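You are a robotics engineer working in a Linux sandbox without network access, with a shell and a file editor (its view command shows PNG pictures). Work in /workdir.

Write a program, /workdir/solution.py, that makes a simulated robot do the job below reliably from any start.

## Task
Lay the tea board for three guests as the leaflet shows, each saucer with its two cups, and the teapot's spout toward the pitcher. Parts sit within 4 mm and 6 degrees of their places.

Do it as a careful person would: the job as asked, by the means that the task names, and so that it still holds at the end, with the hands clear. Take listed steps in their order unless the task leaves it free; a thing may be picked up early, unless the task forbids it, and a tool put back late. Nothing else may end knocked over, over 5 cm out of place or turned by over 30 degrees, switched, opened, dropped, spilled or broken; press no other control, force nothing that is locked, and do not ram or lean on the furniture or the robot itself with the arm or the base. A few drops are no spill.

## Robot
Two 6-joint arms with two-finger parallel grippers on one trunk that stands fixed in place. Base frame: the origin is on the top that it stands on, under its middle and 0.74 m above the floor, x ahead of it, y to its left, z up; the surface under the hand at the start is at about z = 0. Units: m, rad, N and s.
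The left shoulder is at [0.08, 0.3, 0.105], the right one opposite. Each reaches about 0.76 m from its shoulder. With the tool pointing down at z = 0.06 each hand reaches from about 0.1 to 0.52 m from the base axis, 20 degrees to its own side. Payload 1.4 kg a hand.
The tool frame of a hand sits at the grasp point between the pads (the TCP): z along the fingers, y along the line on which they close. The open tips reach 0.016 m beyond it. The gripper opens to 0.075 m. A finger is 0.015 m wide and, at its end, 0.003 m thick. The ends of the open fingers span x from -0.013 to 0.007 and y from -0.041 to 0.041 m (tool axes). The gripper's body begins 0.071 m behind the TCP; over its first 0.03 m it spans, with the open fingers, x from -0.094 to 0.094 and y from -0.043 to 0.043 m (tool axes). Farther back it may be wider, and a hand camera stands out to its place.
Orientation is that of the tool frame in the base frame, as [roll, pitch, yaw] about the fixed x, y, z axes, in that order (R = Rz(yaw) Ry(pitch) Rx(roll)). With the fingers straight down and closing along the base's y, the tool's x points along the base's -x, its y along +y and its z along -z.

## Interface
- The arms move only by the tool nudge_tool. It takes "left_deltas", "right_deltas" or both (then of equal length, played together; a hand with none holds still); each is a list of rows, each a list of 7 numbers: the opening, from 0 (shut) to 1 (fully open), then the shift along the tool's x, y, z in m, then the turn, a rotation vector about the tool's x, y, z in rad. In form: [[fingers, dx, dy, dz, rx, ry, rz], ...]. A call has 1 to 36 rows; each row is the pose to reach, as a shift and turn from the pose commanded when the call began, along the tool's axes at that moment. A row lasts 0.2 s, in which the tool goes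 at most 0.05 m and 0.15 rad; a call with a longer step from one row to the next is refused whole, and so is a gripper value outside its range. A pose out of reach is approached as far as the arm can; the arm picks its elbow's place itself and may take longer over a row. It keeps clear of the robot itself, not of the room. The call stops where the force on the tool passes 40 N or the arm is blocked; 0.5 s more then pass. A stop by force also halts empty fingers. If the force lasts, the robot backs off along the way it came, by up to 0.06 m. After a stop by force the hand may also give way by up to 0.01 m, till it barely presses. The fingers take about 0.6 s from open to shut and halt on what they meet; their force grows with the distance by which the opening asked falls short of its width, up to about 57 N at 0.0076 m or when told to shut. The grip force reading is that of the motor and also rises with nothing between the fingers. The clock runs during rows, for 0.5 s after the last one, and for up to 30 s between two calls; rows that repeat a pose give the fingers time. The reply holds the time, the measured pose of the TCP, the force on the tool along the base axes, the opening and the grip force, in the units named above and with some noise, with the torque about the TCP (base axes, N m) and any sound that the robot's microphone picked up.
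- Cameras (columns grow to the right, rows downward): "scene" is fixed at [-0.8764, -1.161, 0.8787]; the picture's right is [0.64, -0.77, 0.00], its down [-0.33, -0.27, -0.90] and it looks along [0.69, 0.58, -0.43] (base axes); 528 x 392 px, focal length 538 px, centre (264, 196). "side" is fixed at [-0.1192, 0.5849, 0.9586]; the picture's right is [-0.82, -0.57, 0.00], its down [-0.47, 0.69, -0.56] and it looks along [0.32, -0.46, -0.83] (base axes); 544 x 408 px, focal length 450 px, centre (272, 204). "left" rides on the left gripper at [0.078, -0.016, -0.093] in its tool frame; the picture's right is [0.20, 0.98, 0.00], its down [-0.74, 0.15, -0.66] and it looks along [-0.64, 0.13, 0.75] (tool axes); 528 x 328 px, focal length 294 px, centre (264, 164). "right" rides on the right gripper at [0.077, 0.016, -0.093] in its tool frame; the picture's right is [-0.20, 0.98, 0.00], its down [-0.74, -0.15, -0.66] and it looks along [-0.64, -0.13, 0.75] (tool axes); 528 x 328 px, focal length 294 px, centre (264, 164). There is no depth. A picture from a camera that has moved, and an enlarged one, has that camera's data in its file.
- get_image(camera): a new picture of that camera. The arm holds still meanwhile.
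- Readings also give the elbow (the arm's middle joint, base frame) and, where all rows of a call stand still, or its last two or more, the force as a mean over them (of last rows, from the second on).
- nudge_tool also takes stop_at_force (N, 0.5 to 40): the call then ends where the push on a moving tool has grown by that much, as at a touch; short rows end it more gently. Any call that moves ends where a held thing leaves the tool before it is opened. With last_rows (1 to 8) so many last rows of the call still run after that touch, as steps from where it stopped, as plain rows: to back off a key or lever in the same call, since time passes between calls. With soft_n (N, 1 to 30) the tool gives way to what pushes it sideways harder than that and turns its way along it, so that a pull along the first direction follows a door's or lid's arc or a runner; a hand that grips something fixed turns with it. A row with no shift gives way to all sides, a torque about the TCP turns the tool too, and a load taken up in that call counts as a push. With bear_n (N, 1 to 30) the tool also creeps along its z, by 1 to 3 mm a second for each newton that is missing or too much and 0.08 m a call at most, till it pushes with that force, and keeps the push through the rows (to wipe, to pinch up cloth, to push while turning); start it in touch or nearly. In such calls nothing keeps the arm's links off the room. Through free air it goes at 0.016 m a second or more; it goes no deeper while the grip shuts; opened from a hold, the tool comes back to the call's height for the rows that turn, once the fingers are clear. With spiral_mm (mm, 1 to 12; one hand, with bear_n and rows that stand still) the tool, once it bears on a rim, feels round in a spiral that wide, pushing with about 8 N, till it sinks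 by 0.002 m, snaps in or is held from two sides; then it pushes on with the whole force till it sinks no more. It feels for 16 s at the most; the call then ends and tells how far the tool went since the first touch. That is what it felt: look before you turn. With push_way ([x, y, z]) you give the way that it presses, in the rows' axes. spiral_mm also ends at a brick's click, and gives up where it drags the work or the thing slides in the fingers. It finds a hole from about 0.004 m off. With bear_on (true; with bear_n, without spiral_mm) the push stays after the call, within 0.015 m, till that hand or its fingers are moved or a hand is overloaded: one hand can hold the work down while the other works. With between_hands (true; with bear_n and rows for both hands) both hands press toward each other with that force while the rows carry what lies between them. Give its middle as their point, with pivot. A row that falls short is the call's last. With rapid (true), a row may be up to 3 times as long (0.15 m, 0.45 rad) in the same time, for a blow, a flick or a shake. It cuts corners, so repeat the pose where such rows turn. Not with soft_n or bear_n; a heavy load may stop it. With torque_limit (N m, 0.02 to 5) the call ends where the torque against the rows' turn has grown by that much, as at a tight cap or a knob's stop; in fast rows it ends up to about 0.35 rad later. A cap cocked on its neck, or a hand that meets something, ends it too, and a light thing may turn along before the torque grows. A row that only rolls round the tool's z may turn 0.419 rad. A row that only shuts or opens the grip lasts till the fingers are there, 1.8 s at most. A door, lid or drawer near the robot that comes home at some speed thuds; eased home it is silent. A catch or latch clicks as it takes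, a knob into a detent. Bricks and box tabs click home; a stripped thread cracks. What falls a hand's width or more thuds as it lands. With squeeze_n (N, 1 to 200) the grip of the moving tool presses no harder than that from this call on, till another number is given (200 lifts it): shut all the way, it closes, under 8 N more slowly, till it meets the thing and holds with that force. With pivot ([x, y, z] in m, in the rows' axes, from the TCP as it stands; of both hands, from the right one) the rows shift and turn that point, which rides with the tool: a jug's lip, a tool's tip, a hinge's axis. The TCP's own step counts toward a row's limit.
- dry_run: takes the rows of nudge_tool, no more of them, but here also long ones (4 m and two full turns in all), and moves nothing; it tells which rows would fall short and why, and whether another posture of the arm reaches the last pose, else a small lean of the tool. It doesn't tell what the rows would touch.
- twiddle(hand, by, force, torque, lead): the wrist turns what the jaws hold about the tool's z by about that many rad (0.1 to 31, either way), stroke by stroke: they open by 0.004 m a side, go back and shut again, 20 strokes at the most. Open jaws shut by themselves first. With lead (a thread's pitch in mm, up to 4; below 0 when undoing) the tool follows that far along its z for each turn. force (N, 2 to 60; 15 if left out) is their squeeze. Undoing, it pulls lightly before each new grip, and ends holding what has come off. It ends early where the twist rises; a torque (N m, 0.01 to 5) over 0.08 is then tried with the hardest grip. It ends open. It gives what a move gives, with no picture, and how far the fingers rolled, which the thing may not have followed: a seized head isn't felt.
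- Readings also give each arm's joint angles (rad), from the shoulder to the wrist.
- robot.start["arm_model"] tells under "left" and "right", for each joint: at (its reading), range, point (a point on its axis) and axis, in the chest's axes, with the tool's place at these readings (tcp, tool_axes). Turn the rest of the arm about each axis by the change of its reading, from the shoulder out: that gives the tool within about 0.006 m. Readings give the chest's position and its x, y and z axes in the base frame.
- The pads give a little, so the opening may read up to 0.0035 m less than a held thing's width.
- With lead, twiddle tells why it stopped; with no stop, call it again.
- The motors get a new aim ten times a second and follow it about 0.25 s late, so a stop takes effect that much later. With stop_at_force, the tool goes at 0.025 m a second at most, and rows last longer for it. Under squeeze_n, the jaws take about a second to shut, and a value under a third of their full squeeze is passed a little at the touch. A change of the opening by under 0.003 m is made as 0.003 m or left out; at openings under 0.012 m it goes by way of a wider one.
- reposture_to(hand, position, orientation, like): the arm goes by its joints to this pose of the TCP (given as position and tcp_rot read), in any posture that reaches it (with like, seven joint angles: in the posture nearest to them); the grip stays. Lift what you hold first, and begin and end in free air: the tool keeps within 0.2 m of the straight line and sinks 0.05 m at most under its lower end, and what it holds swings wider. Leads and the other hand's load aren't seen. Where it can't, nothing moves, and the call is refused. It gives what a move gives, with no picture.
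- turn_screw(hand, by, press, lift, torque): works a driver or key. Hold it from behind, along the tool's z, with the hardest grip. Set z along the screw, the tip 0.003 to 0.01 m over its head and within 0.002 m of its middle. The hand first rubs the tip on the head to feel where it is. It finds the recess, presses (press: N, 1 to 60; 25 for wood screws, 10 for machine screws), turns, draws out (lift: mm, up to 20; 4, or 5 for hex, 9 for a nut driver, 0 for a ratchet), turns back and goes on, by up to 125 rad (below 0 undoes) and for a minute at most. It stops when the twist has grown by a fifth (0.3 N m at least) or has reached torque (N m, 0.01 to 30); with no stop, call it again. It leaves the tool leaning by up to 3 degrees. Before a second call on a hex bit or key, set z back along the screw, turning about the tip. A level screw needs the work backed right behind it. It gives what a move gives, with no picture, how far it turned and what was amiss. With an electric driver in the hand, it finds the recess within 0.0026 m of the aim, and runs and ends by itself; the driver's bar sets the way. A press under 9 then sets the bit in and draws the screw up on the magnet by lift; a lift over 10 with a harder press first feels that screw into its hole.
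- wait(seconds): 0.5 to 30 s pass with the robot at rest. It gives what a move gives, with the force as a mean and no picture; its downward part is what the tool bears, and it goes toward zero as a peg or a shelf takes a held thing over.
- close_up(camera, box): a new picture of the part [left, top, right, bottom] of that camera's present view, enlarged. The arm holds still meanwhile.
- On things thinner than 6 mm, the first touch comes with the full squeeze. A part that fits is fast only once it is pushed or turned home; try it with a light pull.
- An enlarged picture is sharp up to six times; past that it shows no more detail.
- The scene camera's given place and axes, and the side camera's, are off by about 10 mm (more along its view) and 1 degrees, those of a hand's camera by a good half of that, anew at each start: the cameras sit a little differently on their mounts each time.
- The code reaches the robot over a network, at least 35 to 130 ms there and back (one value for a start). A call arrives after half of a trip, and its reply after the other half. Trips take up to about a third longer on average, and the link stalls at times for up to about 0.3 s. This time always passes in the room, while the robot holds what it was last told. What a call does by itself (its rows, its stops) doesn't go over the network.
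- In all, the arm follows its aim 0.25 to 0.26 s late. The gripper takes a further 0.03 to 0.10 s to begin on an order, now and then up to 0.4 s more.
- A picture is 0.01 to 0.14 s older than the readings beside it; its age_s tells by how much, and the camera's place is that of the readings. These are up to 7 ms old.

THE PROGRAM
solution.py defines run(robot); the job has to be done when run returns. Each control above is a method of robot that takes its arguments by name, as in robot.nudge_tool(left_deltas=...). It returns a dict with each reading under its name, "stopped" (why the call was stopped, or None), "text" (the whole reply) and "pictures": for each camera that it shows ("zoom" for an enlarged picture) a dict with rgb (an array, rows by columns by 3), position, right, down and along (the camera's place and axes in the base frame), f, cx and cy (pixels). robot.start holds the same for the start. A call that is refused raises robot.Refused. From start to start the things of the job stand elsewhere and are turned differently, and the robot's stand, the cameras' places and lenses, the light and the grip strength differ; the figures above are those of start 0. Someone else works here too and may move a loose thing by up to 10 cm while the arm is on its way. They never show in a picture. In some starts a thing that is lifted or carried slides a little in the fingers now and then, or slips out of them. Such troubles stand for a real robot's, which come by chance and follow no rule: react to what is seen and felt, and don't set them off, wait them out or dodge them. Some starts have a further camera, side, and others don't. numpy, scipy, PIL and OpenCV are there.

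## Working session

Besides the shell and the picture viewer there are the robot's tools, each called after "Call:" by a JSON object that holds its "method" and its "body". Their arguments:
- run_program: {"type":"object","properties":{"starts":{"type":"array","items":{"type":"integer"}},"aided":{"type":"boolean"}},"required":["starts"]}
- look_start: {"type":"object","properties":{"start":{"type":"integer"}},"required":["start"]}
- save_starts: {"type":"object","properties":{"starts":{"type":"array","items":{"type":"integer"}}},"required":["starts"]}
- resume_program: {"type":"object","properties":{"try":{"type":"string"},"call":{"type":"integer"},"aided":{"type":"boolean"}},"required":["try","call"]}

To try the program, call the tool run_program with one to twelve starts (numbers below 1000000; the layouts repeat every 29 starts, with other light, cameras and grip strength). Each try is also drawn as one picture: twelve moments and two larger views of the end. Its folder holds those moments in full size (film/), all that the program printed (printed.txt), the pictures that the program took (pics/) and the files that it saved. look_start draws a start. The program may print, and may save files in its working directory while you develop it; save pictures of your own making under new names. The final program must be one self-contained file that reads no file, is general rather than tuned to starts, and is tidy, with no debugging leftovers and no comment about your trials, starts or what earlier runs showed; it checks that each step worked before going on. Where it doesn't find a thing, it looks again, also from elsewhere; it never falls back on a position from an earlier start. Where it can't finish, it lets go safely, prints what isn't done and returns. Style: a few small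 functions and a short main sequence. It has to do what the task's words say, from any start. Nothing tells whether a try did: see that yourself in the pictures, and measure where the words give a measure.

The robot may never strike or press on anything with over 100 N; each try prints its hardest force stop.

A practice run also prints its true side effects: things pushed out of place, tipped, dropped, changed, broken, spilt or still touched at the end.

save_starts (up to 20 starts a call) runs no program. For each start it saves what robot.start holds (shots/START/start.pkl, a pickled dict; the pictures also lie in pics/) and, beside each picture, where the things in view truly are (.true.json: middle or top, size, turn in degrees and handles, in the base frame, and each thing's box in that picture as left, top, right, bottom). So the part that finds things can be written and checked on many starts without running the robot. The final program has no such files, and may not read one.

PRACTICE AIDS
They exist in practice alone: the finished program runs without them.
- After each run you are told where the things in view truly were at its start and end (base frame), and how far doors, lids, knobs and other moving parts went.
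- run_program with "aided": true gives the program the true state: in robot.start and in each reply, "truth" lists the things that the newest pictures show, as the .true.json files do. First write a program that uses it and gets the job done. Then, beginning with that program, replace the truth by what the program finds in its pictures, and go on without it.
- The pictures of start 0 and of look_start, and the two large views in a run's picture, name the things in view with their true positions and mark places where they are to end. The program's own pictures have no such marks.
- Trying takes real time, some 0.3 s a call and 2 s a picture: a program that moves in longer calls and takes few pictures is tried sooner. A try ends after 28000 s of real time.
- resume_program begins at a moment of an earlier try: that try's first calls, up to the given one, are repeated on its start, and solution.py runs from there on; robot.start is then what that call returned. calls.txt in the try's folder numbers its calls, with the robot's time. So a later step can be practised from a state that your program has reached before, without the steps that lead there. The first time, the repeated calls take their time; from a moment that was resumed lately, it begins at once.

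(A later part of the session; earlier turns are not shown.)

```bash
cd /workdir/dev; ls; ls src; wc -l src/*; ls ../runs
```

```text
a.png
a0.png
a1.png
a2.png
a3.png
b.png
base.py
bun2.pkl
bun2.py
bun3.py
bun4.py
bundle.pkl
bundle.py
c.png
cams.pkl
col0.pkl
col1.pkl
core.py
data.py
e1.py
e2.py
e3.py
ed.py
f1.pkl
f2.pkl
fit.py
geo.py
hooks.py
init.pkl
kin.py
kin2.py
kin3.py
kinerr.pkl
lg.sh
mk.py
mont.py
o1.txt
o2.txt
ov.py
poses
probe_env.py
probe_scan.py
probe_self.py
probe_self2.py
probe_servo.py
probe_zoom.py
replay.py
s1.py
s10.py
s2.py
s3.py
s4.py
s5.py
s6.py
s7.py
s8.py
s9.py
scene0.png
scene18.png
scene27.png
scene9.png
selfb.pkl
shp.py
sol_keep.py
src
src_ctx5
src_ctx6
t1.py
t10.py
t11.py
t12.py
t13.py
t14.py
t2.py
t3.py
t4.py
t5.py
t6.py
t7.py
t8.py
t9.py
tab.py
top.py
tr.py
u1.py
u2.py
u3.py
zv.py
p1_math.py
p2_shapes.py
p2b_models.py
p3_kin.py
p4_vision.py
p5_filter.py
p6_world.py
p7_arm.py
p8_plan.py
p9_job.py
   93 src/p1_math.py
  208 src/p2_shapes.py
   74 src/p2b_models.py
   42 src/p3_kin.py
  171 src/p4_vision.py
  101 src/p5_filter.py
  443 src/p6_world.py
  153 src/p7_arm.py
  218 src/p8_plan.py
  273 src/p9_job.py
 1776 total
003_start4
004_start0
005_start0
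006_start0
006_start1
006_start2
006_start3
007_start2
008_start0
009_start0
009_start13
010_start13
011_start0
011_start3
012_start1
012_start10
012_start11
012_start12
012_start13
012_start2
012_start4
012_start5
012_start7
012_start9
013_start14
013_start15
013_start16
013_start17
013_start18
013_start19
013_start20
013_start21
013_start22
013_start23
013_start6
013_start8
014_start24
014_start25
014_start26
014_start27
014_start28
015_start0
015_start6
015_start9
016_start0
016_start6
016_start9
017_start0
018_start1
018_start2
019_start1
019_start13
020_start0
021_start1
021_start2
022_start1
022_start2
023_start2
024_start2
025_start2
026_start11
026_start3
026_start5
026_start7
```

```bash
cd /workdir/dev; cat src/p1*.py src/p2_*.py src/p2b*.py src/p3*.py
```

```text
"""Lays the tea board for three guests, as the leaflet shows.

The hand cameras find every part by its colour and fit a model of its edges.
One Kalman filter holds the parts' poses and the errors of both arms, so each
picture also calibrates the arm that took it.
"""
from contextlib import suppress
from dataclasses import dataclass
from functools import cache, cached_property
from itertools import product

import cv2
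import numpy as np
from scipy.sparse.csgraph import dijkstra
from scipy.spatial import ConvexHull
from scipy.spatial.transform import Rotation

MM = 0.001
DEG = np.pi / 180
X_AXIS, Y_AXIS, Z_AXIS = range(3)


class Failed(Exception):
    """A step did not work."""


# ---------------------------------------------------------------- poses

def unit(v):
    return v / np.maximum(np.linalg.norm(v, axis=-1, keepdims=True), 1e-12)


def shift(x=0.0, y=0.0, z=0.0):
    T = np.tile(np.eye(4), np.broadcast(x, y, z).shape + (1, 1))
    T[..., 0, 3], T[..., 1, 3], T[..., 2, 3] = x, y, z
    return T


def spin(axis, angle):
    T = np.tile(np.eye(4), np.shape(angle) + (1, 1))
    i, j = (axis + 1) % 3, (axis + 2) % 3
    T[..., i, i] = T[..., j, j] = np.cos(angle)
    T[..., j, i], T[..., i, j] = np.sin(angle), -np.sin(angle)
    return T


def flat(x, y, z=0.0, yaw=0.0):
    return shift(x, y, z) @ spin(Z_AXIS, yaw)


def frame(position, axes):
    T = shift(*position)
    T[:3, :3] = axes
    return T


def pose_of(step):
    """The pose given by a shift and a rotation vector."""
    return frame(step[:3], Rotation.from_rotvec(step[3:]).as_matrix())


def step_of(T):
    return np.r_[T[:3, 3], Rotation.from_matrix(T[:3, :3]).as_rotvec()]


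def inv(T):
    return np.linalg.inv(T)


def moved(T, points):
    """Points (n, 3) carried by one pose or by each of several."""
    return points @ np.swapaxes(T[..., :3, :3], -1, -2) + T[..., None, :3, 3]


def adjoint(T):
    """Turns a small step in the frame T into one in T's parent frame."""
    R = T[:3, :3]
    return np.block([[R, np.cross(T[:3, 3], R.T).T], [np.zeros((3, 3)), R]])


def heading(T):
    return np.arctan2(T[1, 0] - T[0, 1], T[0, 0] + T[1, 1])


def spread(length, angle):
    return np.repeat([length, angle], 3)


def about(T, sigma):
    """The covariance of small steps that have these spreads in the frame T."""
    return adjoint(T) * np.square(sigma) @ adjoint(T).T


# ---------------------------------------------------------------- shapes (sizes given in mm)

class Sweep:
    """A profile of (offset, z) points swept round a rectangle of half sides `core`."""

    def __init__(self, profile, core=(0, 0), at=(0, 0), cut=False, lip=None):
        self.profile, self.core, self.at = (np.array(v, float) * MM for v in (profile, core, (*at, 0)))
        self.cut, self.lip = cut, lip
        sides = np.diff(self.profile, axis=0)
        normals = np.vstack([[0, -1], unit(sides[:, ::-1] * [1, -1]), [0, 1]])
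        sharp = np.sum(normals[1:] * normals[:-1], 1) < 0.83
        blend = unit(normals[1:] + normals[:-1])
        section = [[*self.profile[0], 0, -1]]
        for k, side in enumerate(sides):
            ends = [[*self.profile[j], *(normals[k + 1] if sharp[j] else blend[j])] for j in (k, k + 1)]
            section += list(np.linspace(*ends, int(np.linalg.norm(side) / (2 * MM)) + 2))
        section = np.array(section + [[*self.profile[-1], 0, 1]])
        self.grid, outward = self._sweep(section[:, :2])
        self.normals = np.dstack([outward * section[:, 2:3], 0 * outward[..., :1] + section[:, 3:]])
        rings = self._sweep(self.profile[sharp])[0]
        self.creases = rings.reshape(-1, 3), unit(np.roll(rings, 1, 0) - np.roll(rings, -1, 0)).reshape(-1, 3)
        self.lumps = [self.grid.reshape(-1, 3)]

    def _sweep(self, section):
        corners = self.core * [(1, 1), (-1, 1), (-1, -1), (1, -1), (1, 1)]
        ring = []
        for k in range(4):
            arc = np.linspace(k, k + 1, 16, endpoint=False) * np.pi / 2
            count = int(self.core[k % 2] / MM)
            ring += [(*corners[k], angle) for angle in arc]
            ring += [(*p, (k + 1) * np.pi / 2) for p in np.linspace(corners[k], corners[k + 1], count, endpoint=False)]
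        ring = np.array(ring)[:, None]
        outward = np.dstack([np.cos(ring[..., 2]), np.sin(ring[..., 2])])
        points = np.dstack([ring[..., :2] + outward * section[:, :1], 0 * ring[..., :1] + section[:, 1:]])
        points[..., :2] += outward * self._bulge(points)[..., None]
        return points + self.at, outward

    def _bulge(self, X):
        """How far a pouring lip (reach, half angle, height where it begins) stands out toward +x."""
        if self.lip is None:
            return np.zeros(X.shape[:-1])
        reach, angle, foot = self.lip
        around = np.exp(-(np.arctan2(X[..., 1], X[..., 0]) / angle) ** 2)
        up = np.clip((X[..., 2] - foot * MM) / (self.profile[:, 1].max() - foot * MM), 0, 1.1)
        return reach * MM * around * up ** 2

    @cached_property
    def _table(self):
        """Signed distances to the profile on a fine grid: its corner, its cell size and the values."""
        cell = 0.2 * MM
        corner = np.array([-3 * MM, self.profile[:, 1].min() - 3 * MM])
        closed = np.vstack([[-4 * MM, self.profile[0, 1]], self.profile, [-4 * MM, self.profile[-1, 1]]])
        outline = (closed - corner) / cell
        solid = np.zeros(outline.max(0).astype(int)[::-1] + 16, np.uint8)
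        cv2.fillPoly(solid, [np.round(outline * 16).astype(np.int32)], 1, shift=4)
        outside, inside = (cv2.distanceTransform(m, cv2.DIST_L2, 5) for m in (1 - solid, solid))
        return corner, cell, (outside - np.maximum(inside - 1, 0)) * cell

    def distance(self, X):
        corner, cell, table = self._table
        X = X - self.at
        x, y = np.abs(X[..., 0]) - self.core[0], np.abs(X[..., 1]) - self.core[1]
        offset = np.hypot(np.maximum(x, 0), np.maximum(y, 0)) - self._bulge(X)
        u, v = (offset - corner[0]) / cell, (X[..., 2] - corner[1]) / cell
        col, row = np.clip(u, 0, table.shape[1] - 1), np.clip(v, 0, table.shape[0] - 1)
        return table[(row + 0.5).astype(int), (col + 0.5).astype(int)] + np.hypot(u - col, v - row) * cell


class Tube:
    """A bent round bar through (x, z, radius) points."""
    cut = False
    creases = np.zeros((0, 3)), np.zeros((0, 3))

    def __init__(self, path):
        self.path = np.array(path, float) * MM
        fine = np.vstack([np.linspace(a, b, 6, endpoint=False) for a, b in zip(self.path, self.path[1:])]
                         + [self.path[-1]])
        dx, dz = unit(np.gradient(fine[:, :2], axis=0)).T
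        angle = np.linspace(0, 2 * np.pi, 16, endpoint=False)[:, None]
        self.normals = np.dstack([-dz * np.cos(angle), np.sin(angle) + 0 * dx, dx * np.cos(angle)])
        self.grid = np.c_[fine[:, 0], 0 * dx, fine[:, 1]] + self.normals * fine[:, 2:]
        self.lumps = [self.grid[:, k:k + 7].reshape(-1, 3) for k in range(0, len(fine) - 1, 6)]

    def distance(self, X):
        gaps = []
        for start, step in zip(self.path, np.diff(self.path, axis=0)):
            x, z = X[..., 0] - start[0], X[..., 2] - start[1]
            t = np.clip((x * step[0] + z * step[1]) / (step[:2] @ step[:2]), 0, 1)
            axis = np.sqrt((x - t * step[0]) ** 2 + X[..., 1] ** 2 + (z - t * step[1]) ** 2)
            gaps.append(axis - start[2] - t * step[2])
        return np.min(gaps, 0)


class Bar:
    """A solid through rectangular sections (z, x0, x1, y0, y1)."""
    grid = None

    def __init__(self, sections, cut=False):
        self.sections, self.cut = np.array(sections, float) * MM, cut
        corners = np.stack([self.sections[:, [i, j, 0]] for i, j in ((1, 3), (2, 3), (2, 4), (1, 4))])
        along = unit(np.diff(corners, axis=1))
        sharp = np.r_[True, np.sum(along[:, 1:] * along[:, :-1], -1).min(0) < 0.8, True]
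        ends = [pair for line in corners for pair in zip(line, line[1:])]
        ends += [pair for k in range(4) for pair in zip(corners[k - 1, sharp], corners[k, sharp])]
        lines = [np.linspace(a, b, int(np.linalg.norm(b - a) / (1.5 * MM)) + 2) for a, b in ends]
        self.creases = np.vstack(lines), np.vstack([unit(np.gradient(line, axis=0)) for line in lines])
        self.lumps = [self.creases[0]]

    def distance(self, X):
        x, y, z = np.moveaxis(X, -1, 0)
        heights = self.sections[:, 0]
        x0, x1, y0, y1 = (np.interp(z, heights, side) for side in self.sections.T[1:])
        beyond = np.maximum([x0 - x, y0 - y, heights[0] - z], [x - x1, y - y1, z - heights[-1]])
        return np.linalg.norm(np.maximum(beyond, 0), axis=0) + np.minimum(beyond.max(0), 0)


class Shape:
    """Solids joined, and cut out, in the order given."""

    def __init__(self, *solids):
        self.solids = solids
        lumps = [lump for solid in solids if not solid.cut for lump in solid.lumps]
        self.lumps = [lump[ConvexHull(lump).vertices] for lump in lumps]
        self.clouds = [np.vstack([thinned(lump, 3 * MM), hull]) for lump, hull in zip(lumps, self.lumps)]
        points = np.vstack(lumps)
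        self.low, self.high = points.min(0), points.max(0)
        self.middle, self.radius = (self.low + self.high) / 2, np.linalg.norm(self.high - self.low) / 2
        self.skin, self.foot = thinned(points, 7 * MM), np.abs(points[points[:, 2] < self.low[2] + MM, :2]).max(0)
        self.creases = self._on_surface(*(np.vstack(c) for c in zip(*(solid.creases for solid in solids))))

    def distance(self, X):
        gap = np.inf
        for solid in self.solids:
            gap = np.maximum(gap, -solid.distance(X)) if solid.cut else np.minimum(gap, solid.distance(X))
        return gap

    def _on_surface(self, points, tangents):
        keep = np.abs(self.distance(points)) < 0.4 * MM
        return points[keep], tangents[keep]

    def edges(self, eye):
        """Points and tangents of the creases and of the outline that is seen from eye."""
        found = [self.creases]
        for solid in self.solids:
            if solid.grid is None:
                continue
            both = np.dstack([solid.grid, solid.normals])
            facing = np.sum((eye - solid.grid) * solid.normals, -1)
            for a, b in ((np.s_[1:], np.s_[:-1]), (np.s_[:, 1:], np.s_[:, :-1]), (0, -1)):
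                turns = facing[a] * facing[b] < 0
                share = facing[a][turns] / (facing[a] - facing[b])[turns]
                point, normal = np.hsplit(both[a][turns] + share[:, None] * (both[b] - both[a])[turns], 2)
                found.append((point, unit(np.cross(normal, eye - point))))
        outline = [np.vstack(c) for c in zip(*found[1:])]
        found = [self.creases, self._on_surface(*outline)] if outline else found
        return tuple(np.vstack(c) for c in zip(*found))

    def hides(self, points, eye):
        """Which of the points lie behind this shape as seen from eye."""
        rays = unit(eye - points) + 1e-9
        a, b = (self.low - 2 * MM - points) / rays, (self.high + 2 * MM - points) / rays
        t, end = np.maximum(np.minimum(a, b).max(1), 0), np.maximum(a, b).min(1)
        hidden, stride = np.zeros(len(points), bool), np.arange(6) * 0.8 * MM
        k = np.flatnonzero(t < end)
        while len(k):
            gap = self.distance(points[k, None] + (t[k, None] + stride)[..., None] * rays[k, None])
            hidden[k] = gap.min(1) < -0.4 * MM
            t[k] += stride[-1] + np.maximum(gap[:, -1], stride[1])
            k = k[~hidden[k] & (t[k] < end[k])]
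        return hidden


def one_per_cell(points, cell):
    keys = np.floor(points / cell).astype(np.int64) @ 4096 ** np.arange(points.shape[1])
    return np.unique(keys, return_index=True)[1]


def thinned(points, cell):
    return points[one_per_cell(points, cell)]


def crust(low, high, step=14):
    """Points all over the faces of a box."""
    sides = [np.linspace(a, b, int((b - a) / step) + 2) for a, b in zip(low, high)]
    points = np.stack(np.meshgrid(*sides), -1).reshape(-1, 3)
    return points[((points == low) | (points == high)).any(1)] * MM


def slab(half_x, half_y, profile, **options):
    """A rectangle whose corners are rounded by the largest offset in its profile."""
    radius = max(offset for offset, _ in profile)
    return Sweep(profile, (half_x - radius, half_y - radius), **options)


def pocket(at, half_x, half_y, radius, floor, top, bevel):
    profile = [(radius, floor), (radius, top - bevel), (radius + bevel, top), (radius + bevel, top + 1)]
    return Sweep(profile, (half_x - radius, half_y - radius), at, cut=True)


def well(at, radius, floor, top, bevel):
    return pocket(at, radius, radius, radius, floor, top, bevel)


def peg(sections, x=0.0, cut=False):
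    """A square bar through (z, half side) sections."""
    return Bar([(z, x - half, x + half, -half, half) for z, half in sections], cut)


def board_shape():
    saucers = [pocket((-60, y), 25.8, 49.8, 17.8, 20.5, 25, 1.5) for y in (-113, 0, 113)]
    return Shape(slab(100, 180, [(17, 0), (17, 23), (15, 25)]), *saucers, well((42, -118), 24, 20, 25, 1.5),
                 pocket((42, 25), 29.8, 62.8, 11.6, 8, 25, 1.5), pocket((42, 140), 33.7, 15.7, 6, 14, 25, 1.5))


def grate_shape():
    slots = [Bar([(z, x - 1.7, x + 1.7, -17.6, 17.6) for z in (-1, 17.7)], cut=True)
             for x in (-51, -42, -33, 33, 42, 51)]
    return Shape(slab(62.1, 29.1, [(6.3, 0), (7.4, 1.2), (7.4, 6.2), (10.9, 6.2), (10.9, 16.6), (10, 17.5)]),
                 well((0, 0), 22.7, 13, 17.5, 0.8), *slots)


def teapot_shape():
    body = [(20.6, 0), (21.6, 1), (21.6, 5.7), (28.6, 9), (36, 19), (37.4, 29), (35.6, 38), (31.1, 46), (26, 50.8),
            (26, 60.8), (21.8, 60.8), (21.8, 51), (30, 38), (30, 22), (18, 8)]
    handle = [(-31, 43), (-48.5, 51.5), (-60.4, 42.8), (-60.9, 33.4), (-55.2, 23.3), (-45.9, 19.2), (-33, 16.7)]
    spout = [(34, 23.8, 7.8), (48.1, 30.2, 6.3), (54.2, 43.6, 5), (64.3, 56.2, 3.6)]
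    return Shape(Sweep(body), Tube([(x, z, 3.6) for x, z in handle]), Tube(spout))


def scoop_shape():
    outline = [(84.4, 6.3, 4.9), (98, 11.1, 4.8), (127.6, 11.2, 0.8), (138, 6, -6)]
    walls = [Bar([(z, -6, top, *sorted((side * y, side * (y - 2.3)))) for z, y, top in outline[:3]])
             for side in (-1, 1)]
    return Shape(peg(HANDLE), Bar([(z, -6, -2.2, -y, y) for z, y, _ in outline]), *walls)


def finger_shape(side, extra=0.0):
    sections = [(-58, -72, 6.8, 2.8, 24.5), (-38, -49.3, 6.8, 1.8, 17.1), (-18, -32, 6.6, 0.7, 8.5),
                (2, -14.7, 6.3, -0.3, 4.1), (13.9 + extra, -4.7, 6, 0, 2.6)]
    return Shape(Bar([(z, x0 - extra, x1 + extra, *sorted((side * (y0 - extra), side * (y1 + extra))))
                      for z, x0, x1, y0, y1 in sections]))


HANDLE = [(0, 4), (2, 6), (84.3, 6)]
SHAPES = {
    "board": board_shape(),
    "pan": Shape(slab(62, 29, [(10.7, 0), (10.7, 29.4), (7.9, 29.4), (7.9, 3.4)])),
    "grate": grate_shape(),
    "teapot": teapot_shape(),
    "infuser": Shape(Sweep([(19.3, 0), (21.3, 2.5), (21.3, 38), (26, 38), (26, 46.9), (24.9, 48), (17.9, 48),
                            (17.9, 2)])),
    "lid": Shape(Sweep([(15, 0), (17.3, 2.2), (17.3, 7), (26, 7), (26, 10.2), (16.8, 14.9), (6.4, 17.4), (7.1, 20),
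                        (7.1, 29.6), (4, 32)])),
    "pitcher": Shape(Sweep([(23.1, 0), (23.1, 6.1), (26.9, 13), (28.4, 20), (28.6, 65.8), (25.2, 65.8), (25, 22),
                            (19.6, 8.5)], lip=(5.8, 0.31, 45))),
    "strainer": Shape(Sweep([(22.4, 0), (23.8, 1.2), (23.8, 7), (28.9, 7), (28.9, 19), (26.2, 19), (17.1, 3.3)])),
    "block": Shape(slab(33, 15, [(5.5, 0), (5.5, 49), (4.5, 50)]),
                   *(peg([(10, 6.4), (48.4, 6.4), (50, 8), (51, 8)], x, cut=True) for x in (-18, 18))),
    "scoop": scoop_shape(),
    "brush": Shape(peg(HANDLE), Sweep([(5.2, 84), (5.2, 96), (5.7, 110), (4, 121), (0.8, 130)])),
    "saucer": Shape(slab(49.1, 25.1, [(17.1, 0), (17.1, 12.6), (15.6, 14.1)]),
                    well((-27, 0), 12, 9.2, 14.1, 1.1), well((22, 0), 15, 9.2, 14.1, 1.1)),
    "aroma cup": Shape(Sweep([(11.3, 0), (11.3, 5.6), (15.4, 13.4), (15.8, 49), (14.8, 50), (13.1, 50), (13, 18),
                              (9, 9)])),
    "tasting cup": Shape(Sweep([(14.4, 0), (14.4, 6.4), (21.7, 13.8), (23, 20), (23.5, 29.5), (20.8, 29.5), (17, 14),
                                (11.7, 7)])),
}
TINTED = {"brush": Shape(peg([(0, 6), (96, 6)]))}
FINGERS = {side: finger_shape(side) for side in (-1, 1)}
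FINGER_SCREENS = {side: finger_shape(side, extra=1.5) for side in (-1, 1)}
FINGER_BODIES = {side: np.vstack([shape.clouds[0] + [0, 0, 1.8 * MM], shape.skin]) for side, shape in FINGERS.items()}
PALM = Shape(Bar([(z, -94, 10, -62, 62) for z in (-90, -56)]))
HAND_BODY = np.vstack([crust((-94, -45, -101), (8, 45, -68)), crust((-80, -35, -205), (-8, 35, -95), 20),
                       crust((-8, -22, -150), (80, 22, -115), 20)])
FOREARM_BODY = crust((-30, -35, 20), (280, 35, 95), 35)
CAMERA_BODY = crust((-14, -11, -25), (14, 11, 2), 8)
LEAFLET = Shape(Bar([(0, -3, 150, -215, 215), (280, 115, 150, -215, 215)]))
FOOT = Shape(slab(36, 100, [(2, 0), (2, 4)]), Sweep([(45, 0), (45, 150)]))
POLE = Shape(Sweep([(50, 0), (50, 40)], at=(-5, 0)), Tube([(-5, 30, 32), (-5, 80, 32), (-60, 400, 32)]))
PARKED_ARM = Shape(Sweep([(65, -9), (65, 500)], core=(170, 0), at=(165, 0)))


# ---------------------------------------------------------------- kinematics

UPPER_ARM, FOREARM, WRIST = 0.264, (0.245, 0.06), 0.074
SHOULDER = (0.02, 0.105)
JOINTS = [(shift(z=SHOULDER[1]), Z_AXIS), (shift(SHOULDER[0]), Y_AXIS), (shift(z=UPPER_ARM), Y_AXIS),
          (shift(FOREARM[0], 0, FOREARM[1]), Y_AXIS), (shift(WRIST), Z_AXIS), (shift(), X_AXIS)]
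TOOL = shift(0.1663, 0, -0.044) @ spin(Y_AXIS, np.pi / 2)
LIMITS = np.array([[-2.5, -1.5, -1.08, -1.53, -1.5, -2.05], [2.5, 2.05, 1.48, 1.53, 1.5, 2.05]])


def forward(q):
    """The frames of the six links and of the tool, from the arm's foot."""
    T, frames = np.eye(4), []
    for k, (offset, axis) in enumerate(JOINTS):
        T = T @ offset @ spin(axis, q[..., k])
        frames.append(T)
    return np.stack(frames + [T @ TOOL], -3)


def inverse(T):
    """Joint angles for tool poses T; out of reach, the arm is stretched toward them."""
    T = T @ inv(TOOL)
    swing = np.arctan2(T[..., 1, 3], T[..., 0, 3])
    T = spin(Z_AXIS, -swing) @ T
    side = np.arcsin(np.clip(T[..., 1, 0], -1, 1))
    pitch = (np.arctan2(-T[..., 2, 0], T[..., 0, 0]) + np.pi / 2) % (2 * np.pi) - np.pi / 2
    roll = np.arctan2(-T[..., 1, 2], T[..., 1, 1])
    out = T[..., 0, 3] - SHOULDER[0] - WRIST * np.cos(pitch)
    up = T[..., 2, 3] - SHOULDER[1] + WRIST * np.sin(pitch)
    forearm = np.hypot(*FOREARM)
    cos_bend = (out ** 2 + up ** 2 - UPPER_ARM ** 2 - forearm ** 2) / (2 * UPPER_ARM * forearm)
    bend = np.arccos(np.clip(cos_bend, -1, 1))
    shoulder = np.arctan2(out, up) - np.arctan2(forearm * np.sin(bend), UPPER_ARM + forearm * np.cos(bend))
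    elbow = bend - np.arctan2(*FOREARM)
    return np.stack([swing, shoulder, elbow, pitch - shoulder - elbow, side, roll], -1)


def leeway(q):
    """How far the joints are from their limits."""
    return np.minimum(q - LIMITS[0], LIMITS[1] - q).min(-1)
```

```bash
cd /workdir/dev; cat src/p4*.py src/p5*.py
```

```text
# ---------------------------------------------------------------- pictures

def tones(rgb, blur=0.8):
    """Brightness and two hues on a log scale, which shade and colour cast only shift."""
    mix = np.array([[0.33, 0.33, 0.33], [1.2, -1.2, 0], [0.6, 0.6, -1.2]], np.float32)
    return cv2.transform(np.log(cv2.GaussianBlur(rgb.astype(np.float32), (0, 0), blur) + 12), mix)


TABLE, GREY, YELLOW, RED, GREEN, BLUE, DARK = range(7)


def table_hue(views):
    """The commonest hue in the brighter half of the pictures."""
    samples = [tones(view.rgb)[::4, ::4].reshape(-1, 3) for view in views]
    hues = np.vstack([s[s[:, 0] > np.median(s[:, 0]), 1:] for s in samples])
    counts, red, yellow = np.histogram2d(*hues.T, 200, [(-1, 1)] * 2)
    i, j = np.unravel_index(cv2.GaussianBlur(counts, (0, 0), 2).argmax(), counts.shape)
    return np.array([red[i], yellow[j]])


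class View:
    """A hand camera's picture and the posture it was taken in. Points are in the camera's frame."""

    def __init__(self, arm, picture):
        self.arm, self.q, self.gap = arm, arm.q, arm.gap
        self.rgb, self.focal = picture["rgb"], picture["f"]
        self.centre = np.array([picture["cx"], picture["cy"]]) - 0.5
        self.size = np.array(self.rgb.shape[1::-1])

    @cached_property
    def colours(self):
        """Each pixel's colour class, judged against the table's hue."""
        hues = tones(self.rgb, 1.0)[..., 1:] - self.arm.table_hue
        table = hues[np.abs(hues).max(-1) < 0.06]
        red, yellow = np.moveaxis(hues - (np.median(table, 0) if len(table) > 5000 else 0), -1, 0)
        red = red - 0.25 * yellow
        tests = [self.rgb.max(-1) < 14, yellow < -0.45, red < -0.12, red > 0.08, yellow > 0.18, yellow < -0.1]
        return np.select(tests, [DARK, BLUE, GREEN, RED, YELLOW, GREY], TABLE).astype(np.uint8)

    def pixels(self, points):
        return self.centre + self.focal * points[..., :2] / np.maximum(points[..., 2:], 0.01)

    def contains(self, points):
        pixels = self.pixels(points)
        return (points[..., 2] > 0.02) & (pixels > 3).all(-1) & (pixels < self.size - 4).all(-1)

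    def silhouette(self, shapes):
        mask = np.zeros(self.rgb.shape[:2], np.uint8)
        for shape, pose in shapes:
            for lump in shape.lumps:
                points = moved(pose, lump)
                if self.contains(points).any():
                    hull = cv2.convexHull(np.round(self.pixels(points[points[:, 2] > 0.01])).astype(np.int32))
                    cv2.fillConvexPoly(mask, hull, 1)
        return mask > 0

    def edges(self, shape, pose, screens):
        """The shape's edge points and tangents, in its own frame, that no screen (shape, pose) hides."""
        eye = inv(pose)[:3, 3]
        points, tangents = shape.edges(eye)
        seen = moved(pose, points)
        k = np.flatnonzero(self.contains(seen) & (np.abs(np.sum(tangents * unit(eye - points), 1)) < 0.97))
        k = k[one_per_cell(np.c_[self.pixels(seen[k]), seen[k, 2] * 1000], 3.0)]
        k = k[~shape.hides(points[k], eye)]
        k = k[one_per_cell(self.pixels(seen[k]), 3.0)]
        for screen, place in screens:
            back = inv(place)
            k = k[~screen.hides(moved(back, seen[k]), back[:3, 3])]
        return points[k], tangents[k]

    def linearise(self, pose, points, tangents):
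        """Pixels, normals across the edges, and how the pixels move with a step of the pose."""
        seen, along = moved(pose, points), tangents @ pose[:3, :3].T
        slope = seen[:, :2] / seen[:, 2:]
        along = along[:, :2] - slope * along[:, 2:]
        by_shift = np.dstack([np.tile(np.eye(2), (len(seen), 1, 1)), -slope]) @ pose[:3, :3]
        by_shift *= self.focal / seen[:, 2, None, None]
        return self.pixels(seen), unit(along[:, ::-1] * [-1, 1]), np.dstack([by_shift, np.cross(points[:, None], by_shift)])


class Patch:
    """The part of a view round some pixels."""

    def __init__(self, view, pixels, border):
        self.corner = np.maximum(pixels.min(0) - border, 0).astype(int)
        (left, top), (right, bottom) = self.corner, (pixels.max(0) + border).astype(int)
        self.tones = tones(view.rgb[top:bottom, left:right])

    def search(self, pixels, normals, motion, prior):
        """The step within the prior that lays the most edge points on edges, by guided sampling."""
        rng = np.random.default_rng(0)
        some = rng.permutation(len(pixels))[:250]
        root = np.linalg.cholesky(prior)
        motion = (motion[some] @ root).reshape(-1, 6).T
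        way = np.round(np.arctan2(normals[some, 1], normals[some, 0]) * 8 / np.pi).astype(int) % 8
        maps, last = self._edge_maps(), np.array(self.tones.shape[1::-1]) - 1
        mean, scatter = np.zeros(6), np.eye(6)
        for width, count in ((7, 1500), (7, 600), (3, 500), (3, 400), (3, 300), (1, 300), (1, 300)):
            tries = np.vstack([mean, mean + rng.standard_normal((count, 6)) @ np.linalg.cholesky(scatter).T])
            at = pixels[some] - self.corner + 0.5 + (tries @ motion).reshape(count + 1, -1, 2)
            at = np.clip(at, 0, last).astype(int)
            score = 0.3 * maps[width][way, at[..., 1], at[..., 0]].sum(1) - 0.5 * np.sum(tries ** 2, 1)
            best = tries[np.argsort(-score)[:24]]
            mean, scatter = best[:12].mean(0), 1.3 * np.cov(best.T) + 0.08 * scatter
        return root @ mean

    def _edge_maps(self):
        """Edge strength in eight directions, widened by each of three amounts."""
        gx, gy = (cv2.Sobel(self.tones, -1, k, 1 - k, scale=1 / 8) for k in (1, 0))
        xx, xy, yy = (cv2.GaussianBlur(np.einsum("ijk,ijk->ij", a, b), (0, 0), 0.8) for a, b in ((gx, gx), (gx, gy), (gy, gy)))
        c, s = (f(np.arange(8, dtype=np.float32) * np.pi / 8)[:, None, None] for f in (np.cos, np.sin))
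        maps = np.sqrt(np.maximum(xx * c * c + 2 * xy * c * s + yy * s * s, 0))
        maps = np.maximum(maps - 1.3 * np.roll(maps, 4, 0), 0)
        maps /= maps + 0.03
        return {w: np.array([cv2.GaussianBlur(cv2.dilate(m, np.ones((w, w))), (0, 0), w / 2) for m in maps])
                for w in (7, 3, 1)}

    def match(self, pixels, normals, width):
        """For each edge point, the offset across it to the likeliest edge, and how clear that is."""
        across = np.arange(-11, 12) / 2
        profile = 0
        for aside in (-1.3, 0, 1.3):
            at = (pixels - self.corner + aside * normals[:, ::-1] * [-1, 1])[:, None] + across[:, None] * normals[:, None]
            profile += cv2.remap(self.tones, at.astype(np.float32), None, cv2.INTER_CUBIC, borderMode=cv2.BORDER_REPLICATE)
        strength = np.linalg.norm(profile[:, 2:] - profile[:, :-2], axis=-1) / 3
        before, here, after = strength[:, :-2], strength[:, 1:-1], strength[:, 2:]
        merit = ((here >= before) & (here > after)) * (here / (here + 0.05)) ** 2 * np.exp(-(across[2:-2] / width) ** 2 / 2)
        pick = np.arange(len(pixels)), merit.argmax(1)
        before, here, after = before[pick], here[pick], after[pick]
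        fine = np.clip((before - after) / np.minimum(before - 2 * here + after, -1e-9), -1, 1) / 4
        return across[2:-2][pick[1]] + fine, (merit[pick] > 0) * np.clip((here - 0.01) / 0.04, 0, 1)


@dataclass
class Fit:
    """A shape fitted to a picture: the step from the expected pose, and what the edges say about it."""
    step: np.ndarray
    info: np.ndarray
    pull: np.ndarray
    count: int
    hits: float
    fill: float = 0.0
    spill: float = 0.0
    surprise: float = 0.0


def fit_edges(view, shape, pose, prior, screens):
    """Fits the shape near pose; None if too little of it is in view."""
    step = np.zeros(6)
    edges = view.edges(shape, pose, screens)
    if len(edges[0]) < 20:
        return None
    pixels, normals, motion = view.linearise(pose, *edges)
    doubt = np.sqrt(np.einsum("nij,jk,nik->n", motion, prior, motion).mean())
    patch = Patch(view, pixels, 12 + 2.5 * doubt)
    if doubt > 2:
        step = patch.search(pixels, normals, motion, prior)
        edges = view.edges(shape, pose @ pose_of(step), screens)
        if len(edges[0]) < 20:
            return None
    stiffness = np.linalg.inv(prior)
    for width in (2.5, 2, 1.5, 1.2, 1.2):
        pixels, normals, motion = view.linearise(pose @ pose_of(step), *edges)
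        rows = np.einsum("ni,nij->nj", normals, motion)
        offset, clear = patch.match(pixels, normals, width)
        weighted = rows.T * clear / (1 + (offset / (0.6 * width)) ** 2)
        info, pull = weighted @ rows, weighted @ (offset + rows @ step)
        step = np.linalg.solve(info + stiffness, pull)
    return Fit(step, info, pull, len(offset), np.mean(np.minimum(2 * clear, 1) * np.exp(-(offset / 1.2) ** 4)))


# ---------------------------------------------------------------- estimates

class Filter:
    """A Kalman filter over the small errors of its members' poses."""

    def __init__(self):
        self.members, self.cov = [], np.zeros((0, 0))

    def join(self, member, size):
        self.members.append(member)
        self.cov = np.pad(self.cov, (0, size))
        return slice(len(self.cov) - size, len(self.cov))

    def reset(self, span, cov):
        self.cov[span], self.cov[:, span] = 0, 0
        self.cov[span, span] = cov

    def replace(self, span, rows):
        """The errors in span become these combinations of all errors."""
        self.cov[span] = rows @ self.cov
        self.cov[:, span] = self.cov @ rows.T

    def update(self, rows, info, pull):
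        """Takes in a measurement of rows @ errors, given by its information matrix and vector."""
        link = self.cov @ rows.T
        gain = link @ np.linalg.inv(np.eye(len(rows)) + info @ rows @ link)
        self.cov -= gain @ info @ link.T
        self.cov = (self.cov + self.cov.T) / 2
        step = gain @ pull
        for member in self.members:
            member.correct(step[member.span])


class Frame:
    """An uncertain pose, fixed to a parent frame or to the room."""

    def __init__(self, filter, local, sigma, parent=None):
        self.filter, self.local, self.sigma, self.parent = filter, local, sigma, parent
        self.span = filter.join(self, len(sigma))
        self.doubt_anew()

    def doubt_anew(self):
        self.filter.reset(self.span, np.diag(self.sigma ** 2))

    def correct(self, step):
        self.local = self.local @ pose_of(step)

    def loosen(self, cov):
        self.filter.cov[self.span, self.span] += cov

    @property
    def pose(self):
        return self.parent.pose @ self.local if self.parent else self.local

    def motion(self):
        """How the filter's errors move this frame in the room."""
        rows = self.parent.motion() if self.parent else np.zeros((6, len(self.filter.cov)))
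        rows[:, self.span] = self._own_motion()
        return rows

    def _own_motion(self):
        return adjoint(self.pose)

    def motion_from(self, other):
        """How the filter's errors move this frame against another, along its own axes."""
        return adjoint(inv(self.pose)) @ (self.motion() - (other.motion() if other else 0))


class Chain(Frame):
    """An arm's tool frame: the joints' readings plus their offsets and their sag under weight."""

    def __init__(self, filter, foot):
        self.errors, self.q = np.zeros(10), np.zeros(6)
        super().__init__(filter, None, np.r_[[2 * DEG] * 6, 0.015, 0.015, 0.04, 0.04], foot)
        self.set(self.q)

    def set(self, q):
        self.q, self.links = q, forward(q + self.slack(q))
        self.local = self.links[6]

    def slack(self, q):
        return self._by_error(q) @ self.errors

    @staticmethod
    def _by_error(q):
        links = forward(q)
        weight = links[..., 6:, :3, :] @ [-0.04, 0, -0.1, 1]
        axes = links[..., [1, 2, 3, 4], :, :] @ np.eye(4)[[axis for _, axis in JOINTS[1:5]], :, None]
        levers = np.cross(weight - links[..., 1:5, :3, 3], axes[..., :3, 0])[..., None, :, 2]
        return np.concatenate([np.eye(6) + 0 * levers[..., :1], np.eye(6)[:, 1:5] * levers], -1)

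    def correct(self, step):
        self.errors = self.errors + step
        self.set(self.q)

    def _own_motion(self):
        links = self.parent.pose @ self.links
        axes = np.array([link[:3, axis] for link, (_, axis) in zip(links, JOINTS)])
        return np.c_[np.cross(links[:6, :3, 3], axes), axes].T @ self._by_error(self.q)
```

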